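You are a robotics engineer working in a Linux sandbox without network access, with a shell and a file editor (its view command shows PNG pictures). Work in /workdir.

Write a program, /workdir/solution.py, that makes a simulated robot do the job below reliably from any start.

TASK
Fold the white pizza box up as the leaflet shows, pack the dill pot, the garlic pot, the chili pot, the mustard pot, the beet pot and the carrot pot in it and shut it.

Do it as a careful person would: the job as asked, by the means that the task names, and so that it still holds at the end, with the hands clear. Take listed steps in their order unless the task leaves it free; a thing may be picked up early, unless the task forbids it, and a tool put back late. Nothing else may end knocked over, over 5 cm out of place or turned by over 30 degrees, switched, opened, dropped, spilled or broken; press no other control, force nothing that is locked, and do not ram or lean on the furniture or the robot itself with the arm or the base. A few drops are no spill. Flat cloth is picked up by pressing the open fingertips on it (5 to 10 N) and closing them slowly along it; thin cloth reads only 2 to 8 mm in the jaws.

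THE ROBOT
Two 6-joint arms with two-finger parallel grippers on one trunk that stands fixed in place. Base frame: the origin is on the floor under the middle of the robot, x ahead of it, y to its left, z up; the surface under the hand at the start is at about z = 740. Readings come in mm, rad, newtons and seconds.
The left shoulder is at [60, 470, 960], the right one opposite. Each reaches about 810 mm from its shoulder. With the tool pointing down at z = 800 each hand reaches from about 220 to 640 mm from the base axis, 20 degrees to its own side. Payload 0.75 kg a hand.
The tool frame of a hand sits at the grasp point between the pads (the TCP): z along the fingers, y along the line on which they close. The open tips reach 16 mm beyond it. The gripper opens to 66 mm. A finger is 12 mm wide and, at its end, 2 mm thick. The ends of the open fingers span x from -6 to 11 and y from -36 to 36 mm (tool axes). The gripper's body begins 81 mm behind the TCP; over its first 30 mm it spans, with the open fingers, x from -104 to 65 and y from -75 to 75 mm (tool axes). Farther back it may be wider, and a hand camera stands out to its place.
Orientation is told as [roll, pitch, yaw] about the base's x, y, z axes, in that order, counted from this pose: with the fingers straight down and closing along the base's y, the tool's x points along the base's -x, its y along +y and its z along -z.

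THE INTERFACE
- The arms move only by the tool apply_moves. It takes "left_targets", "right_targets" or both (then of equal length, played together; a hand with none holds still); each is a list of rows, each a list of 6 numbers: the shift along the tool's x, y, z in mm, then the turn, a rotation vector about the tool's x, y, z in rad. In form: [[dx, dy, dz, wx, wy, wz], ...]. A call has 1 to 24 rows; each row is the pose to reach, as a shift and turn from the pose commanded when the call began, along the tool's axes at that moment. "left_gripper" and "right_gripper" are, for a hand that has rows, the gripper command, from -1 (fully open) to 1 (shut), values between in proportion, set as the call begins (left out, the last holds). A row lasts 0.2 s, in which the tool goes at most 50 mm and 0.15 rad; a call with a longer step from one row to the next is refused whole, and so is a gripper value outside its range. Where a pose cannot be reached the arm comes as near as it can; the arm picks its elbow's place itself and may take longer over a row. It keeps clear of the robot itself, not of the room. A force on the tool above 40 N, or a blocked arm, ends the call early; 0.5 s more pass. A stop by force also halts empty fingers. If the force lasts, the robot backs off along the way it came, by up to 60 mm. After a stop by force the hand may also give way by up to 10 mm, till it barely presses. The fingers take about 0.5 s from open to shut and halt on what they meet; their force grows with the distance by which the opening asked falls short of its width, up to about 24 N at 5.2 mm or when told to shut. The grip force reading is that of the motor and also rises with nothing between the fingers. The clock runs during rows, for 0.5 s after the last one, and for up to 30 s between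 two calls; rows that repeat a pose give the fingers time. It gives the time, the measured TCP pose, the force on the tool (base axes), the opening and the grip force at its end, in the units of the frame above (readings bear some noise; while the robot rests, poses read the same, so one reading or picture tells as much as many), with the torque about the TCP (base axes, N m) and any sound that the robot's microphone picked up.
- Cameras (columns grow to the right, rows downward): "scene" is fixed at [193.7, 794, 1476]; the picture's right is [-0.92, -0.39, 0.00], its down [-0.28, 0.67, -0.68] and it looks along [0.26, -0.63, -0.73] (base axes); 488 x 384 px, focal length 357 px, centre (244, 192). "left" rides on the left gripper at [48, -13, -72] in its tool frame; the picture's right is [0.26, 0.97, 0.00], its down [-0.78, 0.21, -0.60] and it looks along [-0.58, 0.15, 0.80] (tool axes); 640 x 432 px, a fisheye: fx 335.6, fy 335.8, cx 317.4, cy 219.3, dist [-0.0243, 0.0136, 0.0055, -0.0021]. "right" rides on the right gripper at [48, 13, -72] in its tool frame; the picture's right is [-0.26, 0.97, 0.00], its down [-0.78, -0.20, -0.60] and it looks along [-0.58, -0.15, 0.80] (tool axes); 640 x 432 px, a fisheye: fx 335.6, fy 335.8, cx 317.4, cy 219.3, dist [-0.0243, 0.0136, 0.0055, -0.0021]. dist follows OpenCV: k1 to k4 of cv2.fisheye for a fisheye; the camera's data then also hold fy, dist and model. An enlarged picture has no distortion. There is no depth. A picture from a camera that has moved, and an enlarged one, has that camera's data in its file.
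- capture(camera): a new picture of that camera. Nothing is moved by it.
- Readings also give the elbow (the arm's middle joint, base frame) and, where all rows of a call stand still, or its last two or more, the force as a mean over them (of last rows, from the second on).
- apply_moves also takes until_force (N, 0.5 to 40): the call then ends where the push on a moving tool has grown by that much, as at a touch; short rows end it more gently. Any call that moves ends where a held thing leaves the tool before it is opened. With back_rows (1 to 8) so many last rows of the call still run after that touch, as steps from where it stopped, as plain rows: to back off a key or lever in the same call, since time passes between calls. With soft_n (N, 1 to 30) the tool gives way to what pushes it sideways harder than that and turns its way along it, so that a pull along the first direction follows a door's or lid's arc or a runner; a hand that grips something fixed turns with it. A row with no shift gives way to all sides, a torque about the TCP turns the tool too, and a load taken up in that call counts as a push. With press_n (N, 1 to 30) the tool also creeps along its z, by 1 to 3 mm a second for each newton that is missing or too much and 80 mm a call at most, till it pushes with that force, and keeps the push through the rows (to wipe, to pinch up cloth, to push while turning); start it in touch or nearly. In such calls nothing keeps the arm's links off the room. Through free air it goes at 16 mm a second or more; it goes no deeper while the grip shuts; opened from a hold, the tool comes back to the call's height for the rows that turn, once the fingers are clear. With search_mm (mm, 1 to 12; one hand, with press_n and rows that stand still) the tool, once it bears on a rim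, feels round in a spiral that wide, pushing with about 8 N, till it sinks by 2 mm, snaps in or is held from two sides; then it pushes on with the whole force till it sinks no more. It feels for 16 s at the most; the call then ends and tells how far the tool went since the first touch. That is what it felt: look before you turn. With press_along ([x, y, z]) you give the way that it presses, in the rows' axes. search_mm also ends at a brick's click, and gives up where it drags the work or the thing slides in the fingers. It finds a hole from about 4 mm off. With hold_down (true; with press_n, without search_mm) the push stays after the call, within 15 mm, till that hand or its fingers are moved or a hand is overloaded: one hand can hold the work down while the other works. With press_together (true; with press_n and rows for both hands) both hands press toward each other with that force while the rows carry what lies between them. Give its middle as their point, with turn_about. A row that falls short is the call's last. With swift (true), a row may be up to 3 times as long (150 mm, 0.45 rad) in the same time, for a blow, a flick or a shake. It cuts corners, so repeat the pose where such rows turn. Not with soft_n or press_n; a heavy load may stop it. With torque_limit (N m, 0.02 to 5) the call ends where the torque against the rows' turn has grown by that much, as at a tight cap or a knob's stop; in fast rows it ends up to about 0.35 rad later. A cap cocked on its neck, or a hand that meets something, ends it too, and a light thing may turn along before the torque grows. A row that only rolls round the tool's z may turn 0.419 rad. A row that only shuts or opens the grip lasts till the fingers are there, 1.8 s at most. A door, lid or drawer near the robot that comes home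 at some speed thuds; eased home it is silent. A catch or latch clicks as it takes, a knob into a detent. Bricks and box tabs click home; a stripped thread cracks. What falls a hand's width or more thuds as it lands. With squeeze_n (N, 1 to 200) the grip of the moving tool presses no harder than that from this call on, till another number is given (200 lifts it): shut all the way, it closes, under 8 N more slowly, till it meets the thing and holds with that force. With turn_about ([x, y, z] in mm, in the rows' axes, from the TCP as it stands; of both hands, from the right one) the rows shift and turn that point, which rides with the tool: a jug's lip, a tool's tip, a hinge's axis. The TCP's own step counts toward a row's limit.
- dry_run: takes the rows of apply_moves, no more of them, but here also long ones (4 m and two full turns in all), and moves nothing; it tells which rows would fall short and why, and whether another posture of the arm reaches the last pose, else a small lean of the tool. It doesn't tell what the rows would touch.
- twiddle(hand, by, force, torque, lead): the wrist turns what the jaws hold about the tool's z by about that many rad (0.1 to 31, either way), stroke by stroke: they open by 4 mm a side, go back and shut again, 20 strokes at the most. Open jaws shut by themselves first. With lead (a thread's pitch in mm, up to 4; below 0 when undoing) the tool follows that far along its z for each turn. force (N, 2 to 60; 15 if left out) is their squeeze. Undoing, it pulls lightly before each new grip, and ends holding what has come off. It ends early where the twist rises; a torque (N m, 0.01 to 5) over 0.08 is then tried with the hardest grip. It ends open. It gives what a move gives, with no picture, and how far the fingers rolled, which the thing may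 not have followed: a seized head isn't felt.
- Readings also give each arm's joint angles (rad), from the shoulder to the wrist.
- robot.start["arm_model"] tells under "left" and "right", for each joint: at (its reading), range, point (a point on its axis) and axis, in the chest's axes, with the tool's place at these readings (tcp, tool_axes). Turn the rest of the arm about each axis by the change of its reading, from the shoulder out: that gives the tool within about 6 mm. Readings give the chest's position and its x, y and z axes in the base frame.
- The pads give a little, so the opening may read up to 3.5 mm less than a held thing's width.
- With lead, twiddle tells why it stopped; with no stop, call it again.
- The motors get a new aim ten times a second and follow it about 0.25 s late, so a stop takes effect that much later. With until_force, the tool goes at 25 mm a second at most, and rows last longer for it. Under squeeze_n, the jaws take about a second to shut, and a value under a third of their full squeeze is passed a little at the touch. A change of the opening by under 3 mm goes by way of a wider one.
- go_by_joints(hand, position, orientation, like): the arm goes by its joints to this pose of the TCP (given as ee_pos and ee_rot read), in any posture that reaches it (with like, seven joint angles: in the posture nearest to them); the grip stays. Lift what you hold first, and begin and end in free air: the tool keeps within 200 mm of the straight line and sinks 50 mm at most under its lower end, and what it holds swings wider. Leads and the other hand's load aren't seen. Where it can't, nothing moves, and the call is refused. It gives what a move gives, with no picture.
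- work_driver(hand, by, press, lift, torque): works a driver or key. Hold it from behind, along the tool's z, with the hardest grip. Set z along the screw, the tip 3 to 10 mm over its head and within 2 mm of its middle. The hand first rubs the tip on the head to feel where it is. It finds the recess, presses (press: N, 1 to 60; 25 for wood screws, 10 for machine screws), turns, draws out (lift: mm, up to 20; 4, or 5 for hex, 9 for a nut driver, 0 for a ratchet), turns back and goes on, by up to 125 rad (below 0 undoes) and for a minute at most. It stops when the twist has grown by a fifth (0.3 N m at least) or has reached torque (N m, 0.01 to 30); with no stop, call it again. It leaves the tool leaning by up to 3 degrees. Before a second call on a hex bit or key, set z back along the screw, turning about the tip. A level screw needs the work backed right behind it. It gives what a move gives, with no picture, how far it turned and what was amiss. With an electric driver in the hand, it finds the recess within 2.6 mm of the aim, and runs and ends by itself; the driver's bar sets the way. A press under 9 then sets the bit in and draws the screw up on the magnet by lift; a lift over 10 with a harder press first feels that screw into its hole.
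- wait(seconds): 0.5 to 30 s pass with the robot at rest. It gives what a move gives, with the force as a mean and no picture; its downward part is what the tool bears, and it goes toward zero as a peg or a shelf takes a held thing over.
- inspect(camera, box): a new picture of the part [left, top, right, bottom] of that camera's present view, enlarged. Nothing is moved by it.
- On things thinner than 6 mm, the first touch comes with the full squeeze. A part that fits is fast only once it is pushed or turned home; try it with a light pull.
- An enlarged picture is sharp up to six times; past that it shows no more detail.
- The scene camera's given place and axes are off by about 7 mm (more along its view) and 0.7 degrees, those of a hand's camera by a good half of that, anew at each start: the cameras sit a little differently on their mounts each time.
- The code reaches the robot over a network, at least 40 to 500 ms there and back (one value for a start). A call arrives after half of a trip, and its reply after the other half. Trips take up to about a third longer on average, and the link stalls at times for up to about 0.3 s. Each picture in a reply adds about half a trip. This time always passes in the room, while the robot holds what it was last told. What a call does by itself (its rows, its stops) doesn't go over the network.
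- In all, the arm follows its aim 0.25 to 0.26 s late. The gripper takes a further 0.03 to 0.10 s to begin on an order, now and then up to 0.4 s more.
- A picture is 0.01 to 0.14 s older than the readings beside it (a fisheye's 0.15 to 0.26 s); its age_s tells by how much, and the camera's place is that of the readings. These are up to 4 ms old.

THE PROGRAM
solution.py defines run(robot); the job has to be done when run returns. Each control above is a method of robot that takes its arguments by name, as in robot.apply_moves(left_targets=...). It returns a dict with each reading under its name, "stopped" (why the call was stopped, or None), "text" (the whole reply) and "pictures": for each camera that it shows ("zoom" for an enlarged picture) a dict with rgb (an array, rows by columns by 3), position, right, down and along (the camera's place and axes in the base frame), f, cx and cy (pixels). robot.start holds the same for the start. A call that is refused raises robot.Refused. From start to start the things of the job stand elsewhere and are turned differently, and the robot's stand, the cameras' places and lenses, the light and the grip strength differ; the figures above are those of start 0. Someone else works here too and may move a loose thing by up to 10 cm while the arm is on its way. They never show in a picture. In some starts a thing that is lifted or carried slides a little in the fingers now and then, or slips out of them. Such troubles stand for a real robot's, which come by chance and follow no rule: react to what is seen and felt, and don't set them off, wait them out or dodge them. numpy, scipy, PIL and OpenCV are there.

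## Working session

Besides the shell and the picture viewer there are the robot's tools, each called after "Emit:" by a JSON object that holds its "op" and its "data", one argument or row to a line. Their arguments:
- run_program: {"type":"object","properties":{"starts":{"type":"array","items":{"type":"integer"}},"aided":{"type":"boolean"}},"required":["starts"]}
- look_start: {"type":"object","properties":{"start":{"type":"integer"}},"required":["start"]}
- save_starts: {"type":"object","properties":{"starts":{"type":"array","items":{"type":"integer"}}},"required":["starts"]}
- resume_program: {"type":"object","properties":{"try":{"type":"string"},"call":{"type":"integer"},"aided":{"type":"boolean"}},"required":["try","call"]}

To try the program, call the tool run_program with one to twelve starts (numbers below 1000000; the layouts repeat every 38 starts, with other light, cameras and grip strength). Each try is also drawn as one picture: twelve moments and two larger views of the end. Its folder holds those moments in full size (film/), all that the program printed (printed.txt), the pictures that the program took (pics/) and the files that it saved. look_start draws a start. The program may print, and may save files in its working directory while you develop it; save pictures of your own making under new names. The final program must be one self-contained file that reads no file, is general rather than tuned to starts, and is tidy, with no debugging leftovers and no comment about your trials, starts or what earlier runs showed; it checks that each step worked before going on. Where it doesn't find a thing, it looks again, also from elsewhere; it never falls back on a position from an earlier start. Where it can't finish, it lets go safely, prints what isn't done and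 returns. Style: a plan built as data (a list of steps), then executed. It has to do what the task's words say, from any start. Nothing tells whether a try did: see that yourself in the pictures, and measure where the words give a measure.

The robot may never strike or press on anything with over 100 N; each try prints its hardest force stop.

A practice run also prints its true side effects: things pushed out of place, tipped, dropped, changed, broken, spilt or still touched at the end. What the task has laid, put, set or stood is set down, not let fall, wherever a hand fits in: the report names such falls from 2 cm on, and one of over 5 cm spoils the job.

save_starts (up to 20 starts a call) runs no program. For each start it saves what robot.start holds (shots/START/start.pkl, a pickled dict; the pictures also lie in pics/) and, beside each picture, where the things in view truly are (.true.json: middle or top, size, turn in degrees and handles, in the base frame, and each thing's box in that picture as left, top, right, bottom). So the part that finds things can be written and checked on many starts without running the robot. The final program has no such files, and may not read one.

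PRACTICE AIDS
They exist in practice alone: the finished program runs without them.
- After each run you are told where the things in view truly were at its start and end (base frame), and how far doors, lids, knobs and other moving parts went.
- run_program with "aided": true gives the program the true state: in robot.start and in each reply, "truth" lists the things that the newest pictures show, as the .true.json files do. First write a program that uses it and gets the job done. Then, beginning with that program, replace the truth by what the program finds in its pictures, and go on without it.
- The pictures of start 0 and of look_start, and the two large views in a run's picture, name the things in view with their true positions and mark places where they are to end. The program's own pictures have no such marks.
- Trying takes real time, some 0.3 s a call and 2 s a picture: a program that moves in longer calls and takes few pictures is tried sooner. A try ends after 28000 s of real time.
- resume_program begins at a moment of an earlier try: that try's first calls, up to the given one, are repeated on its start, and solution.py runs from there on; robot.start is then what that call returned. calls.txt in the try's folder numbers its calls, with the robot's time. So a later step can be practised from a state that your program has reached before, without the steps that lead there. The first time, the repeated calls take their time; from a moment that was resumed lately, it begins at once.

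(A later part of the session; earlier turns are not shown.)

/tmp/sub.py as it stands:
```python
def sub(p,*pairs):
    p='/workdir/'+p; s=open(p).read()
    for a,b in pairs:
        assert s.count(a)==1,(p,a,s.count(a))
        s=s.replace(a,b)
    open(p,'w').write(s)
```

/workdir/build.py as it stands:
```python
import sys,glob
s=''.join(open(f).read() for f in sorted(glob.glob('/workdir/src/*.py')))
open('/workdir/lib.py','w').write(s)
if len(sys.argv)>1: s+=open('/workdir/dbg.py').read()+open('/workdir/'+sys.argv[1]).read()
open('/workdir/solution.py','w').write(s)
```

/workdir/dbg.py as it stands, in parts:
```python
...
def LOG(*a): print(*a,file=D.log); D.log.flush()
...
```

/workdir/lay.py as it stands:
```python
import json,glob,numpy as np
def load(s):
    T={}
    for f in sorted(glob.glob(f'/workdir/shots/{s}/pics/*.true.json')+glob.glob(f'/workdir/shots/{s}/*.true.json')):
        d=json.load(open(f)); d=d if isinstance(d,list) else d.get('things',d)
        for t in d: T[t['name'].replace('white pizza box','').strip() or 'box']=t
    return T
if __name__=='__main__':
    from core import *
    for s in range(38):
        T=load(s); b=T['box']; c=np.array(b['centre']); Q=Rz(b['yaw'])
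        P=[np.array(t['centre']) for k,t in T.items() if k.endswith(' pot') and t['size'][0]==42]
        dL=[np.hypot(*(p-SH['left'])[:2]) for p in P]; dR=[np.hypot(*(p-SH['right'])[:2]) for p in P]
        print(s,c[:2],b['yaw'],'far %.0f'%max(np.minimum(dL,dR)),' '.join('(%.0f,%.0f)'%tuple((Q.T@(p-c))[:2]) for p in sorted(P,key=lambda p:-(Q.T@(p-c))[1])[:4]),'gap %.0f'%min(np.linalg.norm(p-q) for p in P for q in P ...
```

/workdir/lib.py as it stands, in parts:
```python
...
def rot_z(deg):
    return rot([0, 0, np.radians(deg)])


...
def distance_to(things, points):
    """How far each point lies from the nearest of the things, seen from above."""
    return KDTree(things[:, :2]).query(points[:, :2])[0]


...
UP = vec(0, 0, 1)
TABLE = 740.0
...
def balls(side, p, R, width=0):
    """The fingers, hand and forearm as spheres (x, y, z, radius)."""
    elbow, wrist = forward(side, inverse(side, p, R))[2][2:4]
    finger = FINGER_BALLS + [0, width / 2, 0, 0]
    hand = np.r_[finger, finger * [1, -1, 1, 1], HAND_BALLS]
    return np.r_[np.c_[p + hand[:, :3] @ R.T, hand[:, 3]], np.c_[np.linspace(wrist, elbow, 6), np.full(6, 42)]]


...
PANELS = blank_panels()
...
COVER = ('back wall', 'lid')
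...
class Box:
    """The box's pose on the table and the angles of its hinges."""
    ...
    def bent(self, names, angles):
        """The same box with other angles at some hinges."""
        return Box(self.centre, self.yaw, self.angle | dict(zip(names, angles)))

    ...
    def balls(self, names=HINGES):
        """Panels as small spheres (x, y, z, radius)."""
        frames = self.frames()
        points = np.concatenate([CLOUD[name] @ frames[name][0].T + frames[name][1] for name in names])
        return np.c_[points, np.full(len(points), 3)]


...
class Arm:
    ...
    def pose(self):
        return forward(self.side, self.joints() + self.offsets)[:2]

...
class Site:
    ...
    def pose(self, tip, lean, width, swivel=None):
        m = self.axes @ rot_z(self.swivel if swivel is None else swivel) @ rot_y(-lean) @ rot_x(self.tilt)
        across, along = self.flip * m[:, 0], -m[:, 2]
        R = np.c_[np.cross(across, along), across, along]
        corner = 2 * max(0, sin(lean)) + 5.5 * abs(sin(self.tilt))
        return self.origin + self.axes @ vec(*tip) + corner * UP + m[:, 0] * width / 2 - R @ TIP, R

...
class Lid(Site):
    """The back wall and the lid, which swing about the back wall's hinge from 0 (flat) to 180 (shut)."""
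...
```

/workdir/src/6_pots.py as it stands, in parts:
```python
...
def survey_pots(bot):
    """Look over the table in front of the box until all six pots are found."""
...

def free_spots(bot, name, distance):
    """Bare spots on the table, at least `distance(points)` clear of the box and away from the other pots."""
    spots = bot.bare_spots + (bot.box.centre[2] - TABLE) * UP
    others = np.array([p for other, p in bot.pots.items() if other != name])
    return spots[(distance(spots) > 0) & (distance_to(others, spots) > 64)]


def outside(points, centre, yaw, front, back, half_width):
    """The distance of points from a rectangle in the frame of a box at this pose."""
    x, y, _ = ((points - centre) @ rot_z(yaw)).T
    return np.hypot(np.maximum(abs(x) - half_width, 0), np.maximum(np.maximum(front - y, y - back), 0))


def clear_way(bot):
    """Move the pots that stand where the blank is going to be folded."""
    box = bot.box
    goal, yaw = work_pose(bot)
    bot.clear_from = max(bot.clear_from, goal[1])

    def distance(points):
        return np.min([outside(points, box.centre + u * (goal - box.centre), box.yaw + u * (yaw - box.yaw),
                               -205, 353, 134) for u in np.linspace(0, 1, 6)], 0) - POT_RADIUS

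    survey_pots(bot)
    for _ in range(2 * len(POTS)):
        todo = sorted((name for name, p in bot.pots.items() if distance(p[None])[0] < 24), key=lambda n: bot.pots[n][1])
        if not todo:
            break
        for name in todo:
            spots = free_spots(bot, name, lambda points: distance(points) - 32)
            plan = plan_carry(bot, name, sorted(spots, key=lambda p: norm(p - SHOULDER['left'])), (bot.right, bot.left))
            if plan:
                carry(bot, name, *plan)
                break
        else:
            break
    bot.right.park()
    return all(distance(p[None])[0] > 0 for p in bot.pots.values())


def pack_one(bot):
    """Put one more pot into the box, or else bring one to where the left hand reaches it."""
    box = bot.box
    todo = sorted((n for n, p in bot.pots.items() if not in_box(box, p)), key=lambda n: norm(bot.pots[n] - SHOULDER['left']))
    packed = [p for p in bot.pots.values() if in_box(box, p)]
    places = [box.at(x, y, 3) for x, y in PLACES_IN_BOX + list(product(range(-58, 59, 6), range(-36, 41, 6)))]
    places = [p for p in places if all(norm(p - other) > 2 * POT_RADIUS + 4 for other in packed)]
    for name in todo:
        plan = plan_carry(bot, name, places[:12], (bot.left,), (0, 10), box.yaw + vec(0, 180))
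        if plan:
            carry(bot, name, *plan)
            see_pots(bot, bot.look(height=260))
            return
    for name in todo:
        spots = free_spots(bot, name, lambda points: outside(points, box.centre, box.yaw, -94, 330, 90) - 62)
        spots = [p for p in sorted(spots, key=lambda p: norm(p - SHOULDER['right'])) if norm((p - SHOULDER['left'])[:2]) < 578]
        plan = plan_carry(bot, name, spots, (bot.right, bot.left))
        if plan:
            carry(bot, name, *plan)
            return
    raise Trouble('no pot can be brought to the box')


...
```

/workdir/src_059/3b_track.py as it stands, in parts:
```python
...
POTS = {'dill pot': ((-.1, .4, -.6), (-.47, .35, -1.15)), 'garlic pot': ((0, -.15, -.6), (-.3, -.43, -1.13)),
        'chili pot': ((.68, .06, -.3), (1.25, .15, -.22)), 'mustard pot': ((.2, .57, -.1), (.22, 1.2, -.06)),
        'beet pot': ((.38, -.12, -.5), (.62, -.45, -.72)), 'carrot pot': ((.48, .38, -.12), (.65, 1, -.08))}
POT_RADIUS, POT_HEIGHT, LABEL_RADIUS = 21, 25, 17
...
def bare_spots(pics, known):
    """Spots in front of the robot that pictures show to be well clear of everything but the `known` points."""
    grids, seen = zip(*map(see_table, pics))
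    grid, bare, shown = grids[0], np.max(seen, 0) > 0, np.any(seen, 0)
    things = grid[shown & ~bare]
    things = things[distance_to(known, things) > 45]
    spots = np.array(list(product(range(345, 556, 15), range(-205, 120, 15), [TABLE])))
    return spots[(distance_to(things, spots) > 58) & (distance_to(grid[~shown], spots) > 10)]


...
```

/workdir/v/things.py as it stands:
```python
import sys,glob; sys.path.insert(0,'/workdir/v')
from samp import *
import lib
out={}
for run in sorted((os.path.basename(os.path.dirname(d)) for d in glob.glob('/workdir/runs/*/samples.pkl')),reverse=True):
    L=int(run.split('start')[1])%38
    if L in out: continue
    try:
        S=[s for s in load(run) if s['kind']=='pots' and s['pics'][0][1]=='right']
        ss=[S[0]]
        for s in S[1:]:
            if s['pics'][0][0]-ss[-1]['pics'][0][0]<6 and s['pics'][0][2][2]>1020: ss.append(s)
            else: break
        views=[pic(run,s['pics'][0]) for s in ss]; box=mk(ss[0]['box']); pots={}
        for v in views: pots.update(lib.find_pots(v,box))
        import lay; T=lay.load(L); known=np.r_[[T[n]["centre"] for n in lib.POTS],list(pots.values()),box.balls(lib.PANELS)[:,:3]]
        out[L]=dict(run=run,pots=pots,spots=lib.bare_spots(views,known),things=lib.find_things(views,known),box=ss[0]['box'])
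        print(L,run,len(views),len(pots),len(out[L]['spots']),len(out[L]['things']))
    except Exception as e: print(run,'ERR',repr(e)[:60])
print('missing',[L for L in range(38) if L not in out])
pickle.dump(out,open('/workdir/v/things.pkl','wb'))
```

View /tmp/a.png

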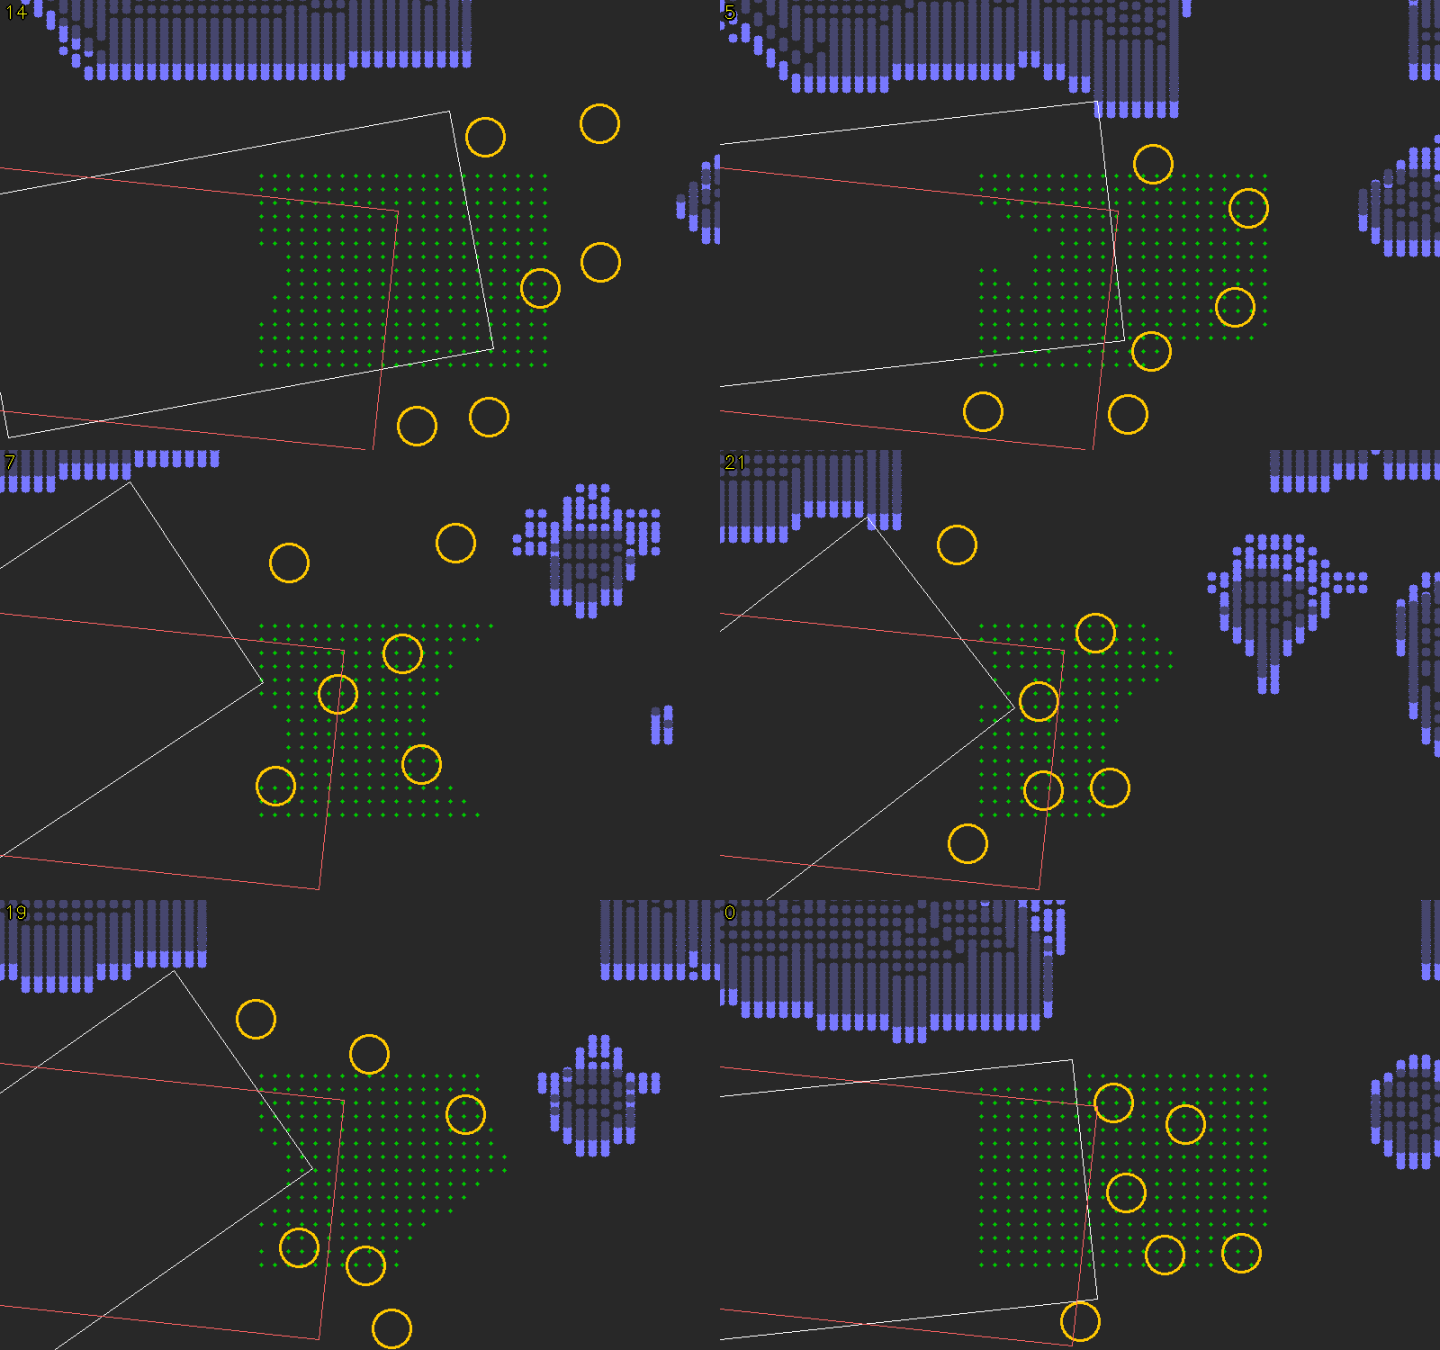

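```bash
cd /workdir; cat > /tmp/e.py <<'E'
import sys; sys.path.insert(0,'/tmp')
from sub import sub
sub('src/3b_track.py',("product(range(345, 556, 15), range(-205, 120, 15), [TABLE])","product(range(315, 631, 15), range(-295, 120, 15), [TABLE])"))
sub('src/6_pots.py',
("""def free_spots(bot, name, distance):
    \"\"\"Bare spots on the table, at least `distance(points)` clear of the box and away from the other pots.\"\"\"
    spots = bot.bare_spots + (bot.box.centre[2] - TABLE) * UP
    others = np.array([p for other, p in bot.pots.items() if other != name])
    return spots[(distance(spots) > 0) & (distance_to(others, spots) > 64)]


def outside(points, centre, yaw, front, back, half_width):
    \"\"\"The distance of points from a rectangle in the frame of a box at this pose.\"\"\"
    x, y, _ = ((points - centre) @ rot_z(yaw)).T
    return np.hypot(np.maximum(abs(x) - half_width, 0), np.maximum(np.maximum(front - y, y - back), 0))
""","""def free_spots(bot, name, card, distance):
    \"\"\"Bare spots on the table, away from the other pots and at this distance from the card; less after a failed try.\"\"\"
    spots, closer = bot.bare_spots + (bot.box.centre[2] - TABLE) * UP, min(3 * bot.retries, 9)
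    others = np.array([p for other, p in bot.pots.items() if other != name])
    return spots[(distance_to(card, spots) > distance - closer) & (distance_to(others, spots) > 62 - closer)]
"""),
("""
    def distance(points):
        return np.min([outside(points, box.centre + u * (goal - box.centre), box.yaw + u * (yaw - box.yaw),
                               -205, 353, 134) for u in np.linspace(0, 1, 6)], 0) - POT_RADIUS

    survey_pots(bot)
    for _ in range(2 * len(POTS)):
        todo = sorted((name for name, p in bot.pots.items() if distance(p[None])[0] < 24), key=lambda n: bot.pots[n][1])
        if not todo:
            break
        for name in todo:
            spots = free_spots(bot, name, lambda points: distance(points) - 32)
""","""    poses = [Box(box.centre + u * (goal - box.centre), box.yaw + u * (yaw - box.yaw)) for u in np.linspace(0, 1, 8)]
    poses += [Box(goal + (drift, -14, 0), yaw) for drift in (-14, 0)]
    swept = np.concatenate([pose.balls(PANELS) for pose in poses])

    def nearer_than(distance):
        return [name for name, p in bot.pots.items() if distance_to(swept, p[None])[0] < POT_RADIUS + distance]

    survey_pots(bot)
    for _ in range(2 * len(POTS)):
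        for name in sorted(nearer_than(21), key=lambda n: bot.pots[n][1]):
            spots = free_spots(bot, name, swept, POT_RADIUS + 32)
"""),
("    return all(distance(p[None])[0] > 0 for p in bot.pots.values())","    return not nearer_than(8 - 4 * bot.retries)"),
("free_spots(bot, name, lambda points: outside(points, box.centre, box.yaw, -94, 330, 90) - 62)","free_spots(bot, name, box.bent(COVER, (0, 0)).balls(PANELS), 63)"))
E
python /tmp/e.py; python build.py exp.py; python v/things.py > /dev/null; (FAST=1 python mock.py $(seq 0 2 37) > /tmp/m0.txt 2>&1 &); FAST=1 timeout 470 python mock.py $(seq 1 2 37) > /tmp/m1.txt 2>&1; while pgrep -f mock.py >/dev/null; do sleep 2; done; cat /tmp/m0.txt /tmp/m1.txt | grep -v "^The box is" | sed -e 's/calls.*\] //' | cut -c1-100 | uniq -c
```

```text
      1 0 r0 r0 r0 l0> r0 l0> r20 l0> r0 l0> r0 l0> r0 l0> 11s
      1 2 r0 l0> r0 l0> r28 l0> r0 l0> r0 l0> r28 l0> 11s
      1 4 r0 l0> r0 l0> r0 l0> r0 l0> r20 l0> r10 l0> 13s
      1 6 r0 l0> l10> r0 l0> r20 l0> r0 l0> r0 l0> 10s
      1 8 r0 r0 l10> r0 l0> r0 l0> r0 l0> r0 l0> r10 l0> 9s
      1 10 r0 l0> r0 l0> r0 l0> r0 l0> r0 l0> r0 l0> 10s
      1 12 r10 l20 l0> l10> r0 l0> r20 l0> r0 l0> r0 l0> 9s
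      1 14 r0 r0 l0> r0 l0> r0 l0> r10 l0> r0 l0> r0 l0> 10s
      1 16 l0> l10> r28 l0> r0 l0> r0 l0> r0 l0> 9s
      1 18 r0 l0> r0 l0> r0 l0> r20 l0> r0 l0> r10 l0> 10s
      1 20 l0 l0> r0 l0> r28 l0> r0 l0> r0 l0> r0 l0> 11s
      1 22 r0 r0 l0> r0 l0> r0 l0> r0 l0> r0 l0> r0 l0> 11s
      1 24 r20 l0> r0 l0> r0 l0> r0 l0> r0 l0> r0 l0> 10s
      1 26 r0 l10> r0 l0> r0 l0> r0 l0> r36 l0> r0 l0> 10s
      1 28 l20 r20 r0 l0> r0 l0> r20 l0> r0 l0> r0 l0> r28 l0> 11s
      1 30 r0 r0 l0> r0 l0> r10 l0> r0 l0> r0 l0> r20 l0> 9s
      1 32 l10> r0 l0> r0 l0> r20 l0> r0 l0> r10 l0> 9s
      1 34 l10> r0 l0> r10 l0> r0 l0> r0 l0> r0 l0> 10s
      1 36 l20 l0> r0 l0> r0 l0> r10 l0> r28 l0> r0 l0> 12s
      1 1 r0 l0> r0 l0> r0 l0> r0 l0> r0 l0> r0 l0> 10s
      1 3 r0 l10> l10> r10 l0> r0 l0> r0 l0> r0 l0> 14s
      1 5 r0 r0 r10 r0 l0> r0 l0> r0 l0> r20 l0> r0 l0> r0 l0> 14s
      1 7 r20 r20 r0 l0> r0 l0> l28 l0> r10 l0> r20 l0> r36 l0> 10s
      1 9 r0 l0> l10> r0 l0> r28 l0> r0 l0> r20 l0> 10s
      1 11 r0 r0 l0> r0 l0> r0 l0> r28 l0> r0 l0> r0 l0> 10s
      1 13 r0 l0> r10 l0> r0 l0> r0 l0> r0 l0> r0 l0> 9s
      1 15 l0> r0 l0> r20 l0> r0 l0> r0 l0> r0 l0> 9s
      1 17 r0 r0 l0> r0 l0> r0 l0> r0 l0> r28 l0> r0 l0> 9s
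      1 19 r0 r10 l20 l0> l0> l10> r20 l0> r36 l0> r0 l0> 9s
      1 21 r10 r20 r20 l0> r0 l0> l28 l0> r20 l0> r10 l0> r10 l0> 12s
      1 23 r0 r0 l0> r0 l0> r0 l0> r0 l0> r36 l0> r28 l0> 11s
      1   few views right 3
      1 25 r0 l0> r0 l0> r0 l0> r0 l0> r0 l0> r36 l0> 11s
      1 27 l0> r0 l0> r0 l0> r0 l0> r0 l0> r20 l0> 10s
      1 29 l10> r20 l0> r0 l0> r0 l0> r0 l0> r20 l0> 9s
      1 31 r0 l0> r0 l0> r0 l0> r20 l0> r0 l0> r28 l0> 10s
      1 33 r0 l10> r0 l0> l28 l0> r0 l0> r0 l0> r10 l0> 10s
      1 35 r0 r0 r0 l0> r0 l0> r0 l0> r0 l0> r10 l0> r10 l0> 11s
      1 37 r0 r0 l20 l0> l10> r0 l0> l20 l0> r0 l0> r0 l0> 10s
```

```bash
cd /workdir; cat > exp.py <<'E'
def vary(S):
    bad={45:1,72:1,75:4,59:4}.get(S,0); pt=Lid.push_through; n=[0]
    def f(s,keys):
        n[0]+=1
        if n[0]<=bad: keys=[(a,l,w+10*(w==32)) for a,l,w in keys]; LOG('SABOTAGE')
        return pt(s,keys)
    Lid.push_through=f
E
python build.py exp.py; python mock.py 7 | cut -c1-200
```

```text
The box is folded, packed and shut.
7 calls 1136 pics 96 sim 2335 gap 34 ['roll_front', 'attempt'] r20 r20 r0 l0> r0 l0> l28 l0> r10 l0> r20 l0> r36 l0> 33s
```

Emit:
{"op": "run_program", "data": {
  "starts": [45,72,75,59,43,46,50,51,53,58,66,69],
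  "aided": true
}}

```text
start 45: the program ran to its end; ended at 3069 s after 1818 calls; force stops 4, the hardest at 47 N; side effects: none; picture: runs/060_start45/film.png
truly, at the start (base frame, mm): white pizza box middle [500.0, 340.0, 741.0], turned 33.0 degrees; dill pot middle [377.0, 94.0, 752.0], turned 72.0 degrees; white pizza box inside top [499.0, 341.0, 743.0], turned 33.0 degrees; garlic pot middle [524.0, -47.0, 752.0], turned -146.0 degrees; chili pot middle [401.0, -68.0, 752.0], turned 128.0 degrees; mustard pot middle [647.0, -106.0, 752.0], turned 47.0 degrees; beet pot middle [625.0, 79.0, 752.0], turned 31.0 degrees; carrot pot middle [479.0, 25.0, 752.0], turned -14.0 degrees; wiper cage middle [440.0, -190.0, 768.0], turned -70.0 degrees; white pizza box left side middle [407.0, 279.0, 741.0], turned to 0.0 degrees (shut 90.0, open 0.0); white pizza box left back ear middle [345.0, 376.0, 741.0], turned to 0.0 degrees (shut 90.0, open 0.0); white pizza box left front ear middle [471.0, 181.0, 741.0], turned to -0.0 degrees (shut 90.0, open 0.0); white pizza box back wall middle [437.0, 437.0, 741.0], turned to -0.0 degrees (shut 90.0, open 0.0); white pizza box front wall middle [563.0, 242.0, 741.0], turned to -0.0 degrees (shut 90.0, open 0.0); white pizza box wall top middle [578.0, 219.0, 741.0], turned to -0.0 degrees (shut 90.0, open 0.0); white pizza box inner wall middle [593.0, 197.0, 741.0], turned to 0.0 degrees (shut 90.0, open 0.0)
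truly, at the end (base frame, mm): white pizza box middle [419.0, 207.0, 741.0], turned -7.0 degrees; white pizza box inside top [420.0, 209.0, 743.0], turned -7.0 degrees; white pizza box lid middle [420.0, 214.0, 786.0], turned to 94.0 degrees (shut 90.0, open 0.0); white pizza box left lid wing middle [340.0, 221.0, 767.0], turned to 94.0 degrees (shut 90.0, open 0.0); white pizza box left side middle [333.0, 218.0, 766.0], turned to 89.6 degrees (shut 90.0, open 0.0); white pizza box back wall middle [431.0, 299.0, 766.0], turned to 88.1 degrees (shut 90.0, open 0.0); cone sieve middle [430.0, -315.0, 769.0], turned -90.0 degrees; orange seal ring middle [400.0, -413.0, 744.0], turned -90.0 degrees; wiper cage middle [440.0, -190.0, 768.0], turned -70.0 degrees; white pizza box wall top middle [409.0, 120.0, 790.0], turned to 87.9 degrees (shut 90.0, open 0.0); white pizza box inner wall middle [409.0, 123.0, 766.0], turned to 91.3 degrees (shut 90.0, open 0.0); white pizza box right side middle [506.0, 197.0, 766.0], turned to 89.6 degrees (shut 90.0, open 0.0); white pizza box front wall middle [408.0, 116.0, 766.0], turned to 89.4 degrees (shut 90.0, open 0.0); spouted bowl middle [605.0, -290.0, 773.0], turned -94.0 degrees; strainer stand middle [560.0, -475.0, 793.0], turned -90.0 degrees; juice cup middle [410.0, -610.0, 767.0], turned -90.0 degrees
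truly, parts that move: white pizza box left side turns from 90 (shut) to 0 (open) degrees: 0 at the start, 0 to 142.1 on the way, 89.6 at the end; white pizza box left back ear turns from 90 (shut) to 0 (open) degrees: 0 at the start, -16.8 to 151.1 on the way, 89.7 at the end; white pizza box left front ear turns from 90 (shut) to 0 (open) degrees: -0 at the start, -16.9 to 137.2 on the way, 89.6 at the end; white pizza box back wall turns from 90 (shut) to 0 (open) degrees: -0 at the start, -0.4 to 88.1 on the way, 88.1 at the end; white pizza box front wall turns from 90 (shut) to 0 (open) degrees: -0 at the start, -2.1 to 92.8 on the way, 89.4 at the end; white pizza box wall top turns from 90 (shut) to 0 (open) degrees: -0 at the start, -2.1 to 90.6 on the way, 87.9 at the end; white pizza box inner wall turns from 90 (shut) to 0 (open) degrees: 0 at the start, -0.1 to 136.9 on the way, 91.3 at the end; white pizza box left lid wing turns from 90 (shut) to 0 (open) degrees: 0 at the start, 0 to 157.8 on the way, 94 at the end
The box is folded, packed and shut.

start 72: the program ran to its end; ended at 2840 s after 1602 calls; force stops 2, the hardest at 42 N; side effects: none; picture: runs/060_start72/film.png
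truly, at the start (base frame, mm): white pizza box middle [464.0, 158.0, 741.0], turned -7.0 degrees; dill pot middle [372.0, -181.0, 752.0], turned 20.0 degrees; white pizza box inside top [464.0, 160.0, 743.0], turned -7.0 degrees; garlic pot middle [383.0, -260.0, 752.0], turned 27.0 degrees; chili pot middle [521.0, -215.0, 752.0], turned 172.0 degrees; mustard pot middle [289.0, -91.0, 752.0], turned -41.0 degrees; beet pot middle [558.0, -126.0, 752.0], turned -165.0 degrees; carrot pot middle [595.0, -243.0, 752.0], turned -148.0 degrees; white pizza box left front ear middle [339.0, 56.0, 741.0], turned to -0.0 degrees (shut 90.0, open 0.0); white pizza box left side middle [354.0, 173.0, 741.0], turned to 0.0 degrees (shut 90.0, open 0.0); white pizza box front wall middle [449.0, 44.0, 741.0], turned to -0.0 degrees (shut 90.0, open 0.0); wiper cage middle [340.0, -390.0, 768.0], turned -70.0 degrees; white pizza box wall top middle [445.0, 16.0, 741.0], turned to -0.0 degrees (shut 90.0, open 0.0); white pizza box inner wall middle [442.0, -10.0, 741.0], turned to 0.0 degrees (shut 90.0, open 0.0); white pizza box left back ear middle [369.0, 287.0, 741.0], turned to 0.0 degrees (shut 90.0, open 0.0); white pizza box right front ear middle [558.0, 28.0, 741.0], turned to -0.0 degrees (shut 90.0, open 0.0)
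truly, at the end (base frame, mm): white pizza box inside top [417.0, 208.0, 743.0], turned -6.0 degrees; wiper cage middle [340.0, -390.0, 768.0], turned -70.0 degrees; white pizza box back wall middle [426.0, 298.0, 766.0], turned to 87.5 degrees (shut 90.0, open 0.0); white pizza box lid middle [417.0, 213.0, 786.0], turned to 94.7 degrees (shut 90.0, open 0.0); white pizza box left lid wing middle [336.0, 219.0, 767.0], turned to 90.7 degrees (shut 90.0, open 0.0); white pizza box left side middle [330.0, 214.0, 766.0], turned to 89.6 degrees (shut 90.0, open 0.0); white pizza box wall top middle [408.0, 118.0, 790.0], turned to 90.6 degrees (shut 90.0, open 0.0); cone sieve middle [330.0, -515.0, 769.0], turned -90.0 degrees; white pizza box right lid wing middle [499.0, 203.0, 767.0], turned to 89.8 degrees (shut 90.0, open 0.0); white pizza box right side middle [503.0, 198.0, 766.0], turned to 89.6 degrees (shut 90.0, open 0.0); white pizza box inner wall middle [408.0, 122.0, 766.0], turned to 88.6 degrees (shut 90.0, open 0.0); white pizza box front wall middle [408.0, 115.0, 766.0], turned to 89.4 degrees (shut 90.0, open 0.0); spouted bowl middle [499.0, -460.0, 773.0], turned -90.0 degrees; flat lid middle [311.0, 584.0, 764.0], turned -86.0 degrees; flat lid middle [393.0, 588.0, 764.0], turned -87.0 degrees; screw band middle [480.0, 571.0, 747.0], turned -89.0 degrees
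truly, parts that move: white pizza box left front ear turns from 90 (shut) to 0 (open) degrees: -0 at the start, -19.3 to 131.2 on the way, 89.6 at the end; white pizza box left side turns from 90 (shut) to 0 (open) degrees: 0 at the start, 0 to 143 on the way, 89.6 at the end; white pizza box front wall turns from 90 (shut) to 0 (open) degrees: -0 at the start, -0.3 to 91.9 on the way, 89.4 at the end; white pizza box wall top turns from 90 (shut) to 0 (open) degrees: -0 at the start, -0.6 to 93.4 on the way, 90.6 at the end; white pizza box inner wall turns from 90 (shut) to 0 (open) degrees: 0 at the start, -0.3 to 143.5 on the way, 88.6 at the end; white pizza box left back ear turns from 90 (shut) to 0 (open) degrees: 0 at the start, -19.3 to 149.5 on the way, 89.4 at the end; white pizza box right front ear turns from 90 (shut) to 0 (open) degrees: -0 at the start, -10.8 to 137.8 on the way, 89.6 at the end; white pizza box back wall turns from 90 (shut) to 0 (open) degrees: -0 at the start, -0.6 to 87.5 on the way, 87.5 at the end
The box is folded, packed and shut.

start 75: the program ran to its end; ended at 4246 s after 2137 calls; force stops 5, the hardest at 44 N; side effects: none; picture: runs/060_start75/film.png
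truly, at the start (base frame, mm): white pizza box middle [417.0, 246.0, 741.0], turned -25.0 degrees; white pizza box inside top [418.0, 248.0, 743.0], turned -25.0 degrees; garlic pot middle [372.0, -98.0, 752.0], turned 135.0 degrees; chili pot middle [389.0, -11.0, 752.0], turned 24.0 degrees; mustard pot middle [447.0, -171.0, 752.0], turned -34.0 degrees; beet pot middle [280.0, 22.0, 752.0], turned -165.0 degrees; carrot pot middle [474.0, -91.0, 752.0], turned -82.0 degrees; white pizza box left side middle [318.0, 294.0, 741.0], turned to 0.0 degrees (shut 90.0, open 0.0); wiper cage middle [340.0, -240.0, 768.0], turned -70.0 degrees; white pizza box front wall middle [368.0, 142.0, 741.0], turned to -0.0 degrees (shut 90.0, open 0.0); white pizza box back wall middle [467.0, 351.0, 741.0], turned to -0.0 degrees (shut 90.0, open 0.0); white pizza box left front ear middle [267.0, 188.0, 741.0], turned to -0.0 degrees (shut 90.0, open 0.0); white pizza box left back ear middle [367.0, 398.0, 741.0], turned to 0.0 degrees (shut 90.0, open 0.0); white pizza box wall top middle [356.0, 117.0, 741.0], turned to -0.0 degrees (shut 90.0, open 0.0); white pizza box right side middle [517.0, 199.0, 741.0], turned to 0.0 degrees (shut 90.0, open 0.0); white pizza box inner wall middle [344.0, 93.0, 741.0], turned to 0.0 degrees (shut 90.0, open 0.0)
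truly, at the end (base frame, mm): white pizza box middle [395.0, 214.0, 741.0], turned -1.0 degrees; dill pot middle [341.0, 239.0, 755.0], turned 148.0 degrees; white pizza box inside top [395.0, 216.0, 743.0], turned -1.0 degrees; garlic pot middle [449.0, 168.0, 755.0], turned -154.0 degrees; chili pot middle [451.0, 232.0, 755.0], turned 87.0 degrees; mustard pot middle [346.0, 172.0, 755.0], turned 41.0 degrees; beet pot middle [396.0, 249.0, 755.0], turned -109.0 degrees; carrot pot middle [398.0, 173.0, 755.0], turned -3.0 degrees; white pizza box lid flap middle [397.0, 360.0, 961.0], turned to -35.4 degrees (shut 90.0, open 0.0); white pizza box left lid wing middle [310.0, 328.0, 863.0], turned to 74.9 degrees (shut 90.0, open 0.0); white pizza box lid middle [397.0, 345.0, 859.0], turned to 48.6 degrees (shut 90.0, open 0.0); white pizza box right lid wing middle [478.0, 326.0, 863.0], turned to 89.8 degrees (shut 90.0, open 0.0); cone sieve middle [330.0, -365.0, 769.0], turned -90.0 degrees; white pizza box left back ear middle [337.0, 304.0, 765.0], turned to 89.1 degrees (shut 90.0, open 0.0); wiper cage middle [340.0, -240.0, 768.0], turned -70.0 degrees; white pizza box back wall middle [396.0, 325.0, 757.0], turned to 39.8 degrees (shut 90.0, open 0.0)
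truly, parts that move: white pizza box left side turns from 90 (shut) to 0 (open) degrees: 0 at the start, 0 to 142.9 on the way, 90.2 at the end; white pizza box front wall turns from 90 (shut) to 0 (open) degrees: -0 at the start, -0.3 to 91.2 on the way, 89.4 at the end; white pizza box back wall turns from 90 (shut) to 0 (open) degrees: -0 at the start, -0.5 to 51 on the way, 39.8 at the end; white pizza box left front ear turns from 90 (shut) to 0 (open) degrees: -0 at the start, -19.2 to 134.2 on the way, 89.6 at the end; white pizza box left back ear turns from 90 (shut) to 0 (open) degrees: 0 at the start, -19.1 to 151.8 on the way, 89.1 at the end; white pizza box wall top turns from 90 (shut) to 0 (open) degrees: -0 at the start, -0.7 to 90.5 on the way, 86.2 at the end; white pizza box right side turns from 90 (shut) to 0 (open) degrees: 0 at the start, 0 to 139.3 on the way, 91.4 at the end; white pizza box inner wall turns from 90 (shut) to 0 (open) degrees: 0 at the start, -0.8 to 143 on the way, 93 at the end
Not yet done: shut the lid
Not yet done: shut the lid
Not yet done: shut the lid
Not yet done: shut the lid
Not done: shut the lid

start 59: the program ran to its end; ended at 3441 s after 1755 calls; force stops 2, the hardest at 40 N; side effects: none; picture: runs/060_start59/film.png
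truly, at the start (base frame, mm): white pizza box middle [452.0, 306.0, 741.0], turned 37.0 degrees; dill pot middle [375.0, -33.0, 752.0], turned -94.0 degrees; white pizza box inside top [451.0, 307.0, 743.0], turned 37.0 degrees; garlic pot middle [547.0, -17.0, 752.0], turned -132.0 degrees; chili pot middle [372.0, 41.0, 752.0], turned -47.0 degrees; mustard pot middle [313.0, 125.0, 752.0], turned -132.0 degrees; beet pot middle [645.0, 137.0, 752.0], turned -88.0 degrees; carrot pot middle [471.0, 46.0, 752.0], turned 171.0 degrees; wiper cage middle [390.0, -140.0, 768.0], turned -70.0 degrees; white pizza box back wall middle [382.0, 398.0, 741.0], turned to -0.0 degrees (shut 90.0, open 0.0); white pizza box left back ear middle [294.0, 330.0, 741.0], turned to 0.0 degrees (shut 90.0, open 0.0); white pizza box left side middle [364.0, 239.0, 741.0], turned to 0.0 degrees (shut 90.0, open 0.0); white pizza box lid middle [315.0, 486.0, 741.0], turned to -0.0 degrees (shut 90.0, open 0.0); white pizza box right back ear middle [470.0, 464.0, 741.0], turned to 0.0 degrees (shut 90.0, open 0.0); white pizza box left lid wing middle [233.0, 427.0, 741.0], turned to 0.0 degrees (shut 90.0, open 0.0); cone sieve middle [380.0, -265.0, 769.0], turned -90.0 degrees
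truly, at the end (base frame, mm): white pizza box middle [410.0, 196.0, 741.0], turned -6.0 degrees; white pizza box inside top [410.0, 197.0, 743.0], turned -6.0 degrees; white pizza box left back ear middle [361.0, 290.0, 766.0], turned to 89.4 degrees (shut 90.0, open 0.0); cone sieve middle [380.0, -265.0, 769.0], turned -90.0 degrees; white pizza box back wall middle [420.0, 288.0, 766.0], turned to 87.5 degrees (shut 90.0, open 0.0); white pizza box lid middle [411.0, 203.0, 786.0], turned to 94.7 degrees (shut 90.0, open 0.0); white pizza box left lid wing middle [330.0, 209.0, 767.0], turned to 93.0 degrees (shut 90.0, open 0.0); white pizza box left side middle [324.0, 205.0, 766.0], turned to 89.6 degrees (shut 90.0, open 0.0); orange seal ring middle [350.0, -363.0, 744.0], turned -90.0 degrees; white pizza box wall top middle [400.0, 108.0, 790.0], turned to 89.0 degrees (shut 90.0, open 0.0); wiper cage middle [390.0, -140.0, 768.0], turned -70.0 degrees; white pizza box right side middle [496.0, 186.0, 766.0], turned to 89.6 degrees (shut 90.0, open 0.0); white pizza box inner wall middle [401.0, 112.0, 766.0], turned to 90.2 degrees (shut 90.0, open 0.0); white pizza box front wall middle [400.0, 104.0, 766.0], turned to 89.4 degrees (shut 90.0, open 0.0); strainer stand middle [510.0, -425.0, 793.0], turned -90.0 degrees; juice cup middle [360.0, -560.0, 767.0], turned -90.0 degrees
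truly, parts that move: white pizza box back wall turns from 90 (shut) to 0 (open) degrees: -0 at the start, -0.7 to 87.5 on the way, 87.5 at the end; white pizza box left back ear turns from 90 (shut) to 0 (open) degrees: 0 at the start, -22.3 to 147.7 on the way, 89.4 at the end; white pizza box left side turns from 90 (shut) to 0 (open) degrees: 0 at the start, 0 to 144.1 on the way, 89.6 at the end; white pizza box lid turns from 90 (shut) to 0 (open) degrees: -0 at the start, -1.5 to 94.7 on the way, 94.7 at the end; white pizza box right back ear turns from 90 (shut) to 0 (open) degrees: 0 at the start, -9.5 to 153 on the way, 89.5 at the end; white pizza box left lid wing turns from 90 (shut) to 0 (open) degrees: 0 at the start, 0 to 156.3 on the way, 93 at the end; white pizza box right side turns from 90 (shut) to 0 (open) degrees: 0 at the start, 0 to 139.1 on the way, 89.6 at the end; white pizza box front wall turns from 90 (shut) to 0 (open) degrees: -0 at the start, -0.7 to 90.7 on the way, 89.4 at the end
Trouble (pack the six pots): the chili pot is not in the fingers
The box is folded, packed and shut.

start 43: the program ran to its end; ended at 2815 s after 1630 calls; force stops 2, the hardest at 42 N; side effects: none; picture: runs/060_start43/film.png
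truly, at the start (base frame, mm): white pizza box middle [485.0, 162.0, 741.0], turned 7.0 degrees; dill pot middle [519.0, -187.0, 752.0], turned 151.0 degrees; white pizza box inside top [485.0, 164.0, 743.0], turned 7.0 degrees; garlic pot middle [293.0, 108.0, 752.0], turned 29.0 degrees; chili pot middle [360.0, -79.0, 752.0], turned -64.0 degrees; mustard pot middle [409.0, -172.0, 752.0], turned -113.0 degrees; beet pot middle [290.0, -53.0, 752.0], turned -90.0 degrees; carrot pot middle [568.0, -81.0, 752.0], turned 109.0 degrees; wiper cage middle [340.0, -290.0, 768.0], turned -70.0 degrees; white pizza box left front ear middle [389.0, 33.0, 741.0], turned to -0.0 degrees (shut 90.0, open 0.0); white pizza box left side middle [375.0, 149.0, 741.0], turned to 0.0 degrees (shut 90.0, open 0.0); white pizza box inner wall middle [504.0, -7.0, 741.0], turned to 0.0 degrees (shut 90.0, open 0.0); white pizza box left back ear middle [362.0, 264.0, 741.0], turned to 0.0 degrees (shut 90.0, open 0.0); white pizza box wall top middle [501.0, 20.0, 741.0], turned to -0.0 degrees (shut 90.0, open 0.0); white pizza box front wall middle [498.0, 47.0, 741.0], turned to -0.0 degrees (shut 90.0, open 0.0); cone sieve middle [330.0, -415.0, 769.0], turned -90.0 degrees
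truly, at the end (base frame, mm): white pizza box middle [413.0, 207.0, 741.0], turned -6.0 degrees; white pizza box inside top [413.0, 209.0, 743.0], turned -6.0 degrees; wiper cage middle [340.0, -290.0, 768.0], turned -70.0 degrees; white pizza box left back ear middle [362.0, 301.0, 766.0], turned to 89.5 degrees (shut 90.0, open 0.0); white pizza box lid middle [413.0, 214.0, 786.0], turned to 94.7 degrees (shut 90.0, open 0.0); white pizza box back wall middle [422.0, 299.0, 766.0], turned to 87.5 degrees (shut 90.0, open 0.0); cone sieve middle [330.0, -415.0, 769.0], turned -90.0 degrees; white pizza box left lid wing middle [332.0, 220.0, 767.0], turned to 92.4 degrees (shut 90.0, open 0.0); white pizza box left side middle [326.0, 216.0, 766.0], turned to 89.6 degrees (shut 90.0, open 0.0); spouted bowl middle [499.0, -360.0, 773.0], turned -90.0 degrees; white pizza box wall top middle [404.0, 119.0, 790.0], turned to 88.0 degrees (shut 90.0, open 0.0); white pizza box right side middle [499.0, 199.0, 766.0], turned to 89.6 degrees (shut 90.0, open 0.0); white pizza box inner wall middle [404.0, 123.0, 766.0], turned to 91.1 degrees (shut 90.0, open 0.0); white pizza box front wall middle [404.0, 116.0, 766.0], turned to 89.4 degrees (shut 90.0, open 0.0); orange seal ring middle [300.0, -513.0, 744.0], turned -90.0 degrees; strainer stand middle [460.0, -575.0, 793.0], turned -90.0 degrees
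truly, parts that move: white pizza box left front ear turns from 90 (shut) to 0 (open) degrees: -0 at the start, -11 to 129.3 on the way, 90 at the end; white pizza box left side turns from 90 (shut) to 0 (open) degrees: 0 at the start, 0 to 139.8 on the way, 89.6 at the end; white pizza box inner wall turns from 90 (shut) to 0 (open) degrees: 0 at the start, -0.3 to 144 on the way, 91.1 at the end; white pizza box left back ear turns from 90 (shut) to 0 (open) degrees: 0 at the start, -10.9 to 149 on the way, 89.5 at the end; white pizza box wall top turns from 90 (shut) to 0 (open) degrees: -0 at the start, -0.9 to 90.8 on the way, 88 at the end; white pizza box front wall turns from 90 (shut) to 0 (open) degrees: -0 at the start, -0.3 to 95.1 on the way, 89.4 at the end; white pizza box back wall turns from 90 (shut) to 0 (open) degrees: -0 at the start, -0.4 to 87.5 on the way, 87.5 at the end; white pizza box right side turns from 90 (shut) to 0 (open) degrees: 0 at the start, 0 to 140.1 on the way, 89.6 at the end
Not yet done: fold up the lid flap
The box is folded, packed and shut.

start 46: the program ran to its end; ended at 3105 s after 1603 calls; force stops 2, the hardest at 40 N; side effects: none; picture: runs/060_start46/film.png
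truly, at the start (base frame, mm): white pizza box middle [442.0, 126.0, 741.0], turned -26.0 degrees; dill pot middle [597.0, -184.0, 752.0], turned -34.0 degrees; white pizza box inside top [443.0, 127.0, 743.0], turned -26.0 degrees; garlic pot middle [388.0, -195.0, 752.0], turned -112.0 degrees; chili pot middle [413.0, -98.0, 752.0], turned -32.0 degrees; mustard pot middle [512.0, -87.0, 752.0], turned -128.0 degrees; beet pot middle [314.0, -84.0, 752.0], turned 85.0 degrees; carrot pot middle [503.0, -185.0, 752.0], turned -97.0 degrees; white pizza box left front ear middle [292.0, 68.0, 741.0], turned to -0.0 degrees (shut 90.0, open 0.0); white pizza box left side middle [343.0, 174.0, 741.0], turned to 0.0 degrees (shut 90.0, open 0.0); white pizza box front wall middle [392.0, 21.0, 741.0], turned to -0.0 degrees (shut 90.0, open 0.0); white pizza box wall top middle [380.0, -3.0, 741.0], turned to -0.0 degrees (shut 90.0, open 0.0); white pizza box inner wall middle [368.0, -28.0, 741.0], turned to 0.0 degrees (shut 90.0, open 0.0); white pizza box left back ear middle [393.0, 277.0, 741.0], turned to 0.0 degrees (shut 90.0, open 0.0); white pizza box right front ear middle [491.0, -28.0, 741.0], turned to -0.0 degrees (shut 90.0, open 0.0); white pizza box right side middle [542.0, 77.0, 741.0], turned to 0.0 degrees (shut 90.0, open 0.0)
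truly, at the end (base frame, mm): white pizza box middle [413.0, 200.0, 741.0], turned -6.0 degrees; white pizza box inside top [413.0, 202.0, 743.0], turned -6.0 degrees; wiper cage middle [390.0, -340.0, 768.0], turned -70.0 degrees; white pizza box back wall middle [422.0, 292.0, 766.0], turned to 87.5 degrees (shut 90.0, open 0.0); white pizza box lid middle [413.0, 207.0, 786.0], turned to 94.7 degrees (shut 90.0, open 0.0); white pizza box left lid wing middle [332.0, 213.0, 767.0], turned to 90.3 degrees (shut 90.0, open 0.0); white pizza box left side middle [326.0, 209.0, 766.0], turned to 89.6 degrees (shut 90.0, open 0.0); cone sieve middle [380.0, -465.0, 769.0], turned -90.0 degrees; white pizza box wall top middle [404.0, 112.0, 790.0], turned to 88.2 degrees (shut 90.0, open 0.0); white pizza box right side middle [499.0, 191.0, 766.0], turned to 89.6 degrees (shut 90.0, open 0.0); white pizza box inner wall middle [404.0, 116.0, 766.0], turned to 91.0 degrees (shut 90.0, open 0.0); white pizza box front wall middle [403.0, 109.0, 766.0], turned to 89.4 degrees (shut 90.0, open 0.0); spouted bowl middle [549.0, -410.0, 773.0], turned -90.0 degrees; orange seal ring middle [350.0, -563.0, 744.0], turned -90.0 degrees; strainer stand middle [510.0, -625.0, 793.0], turned -90.0 degrees
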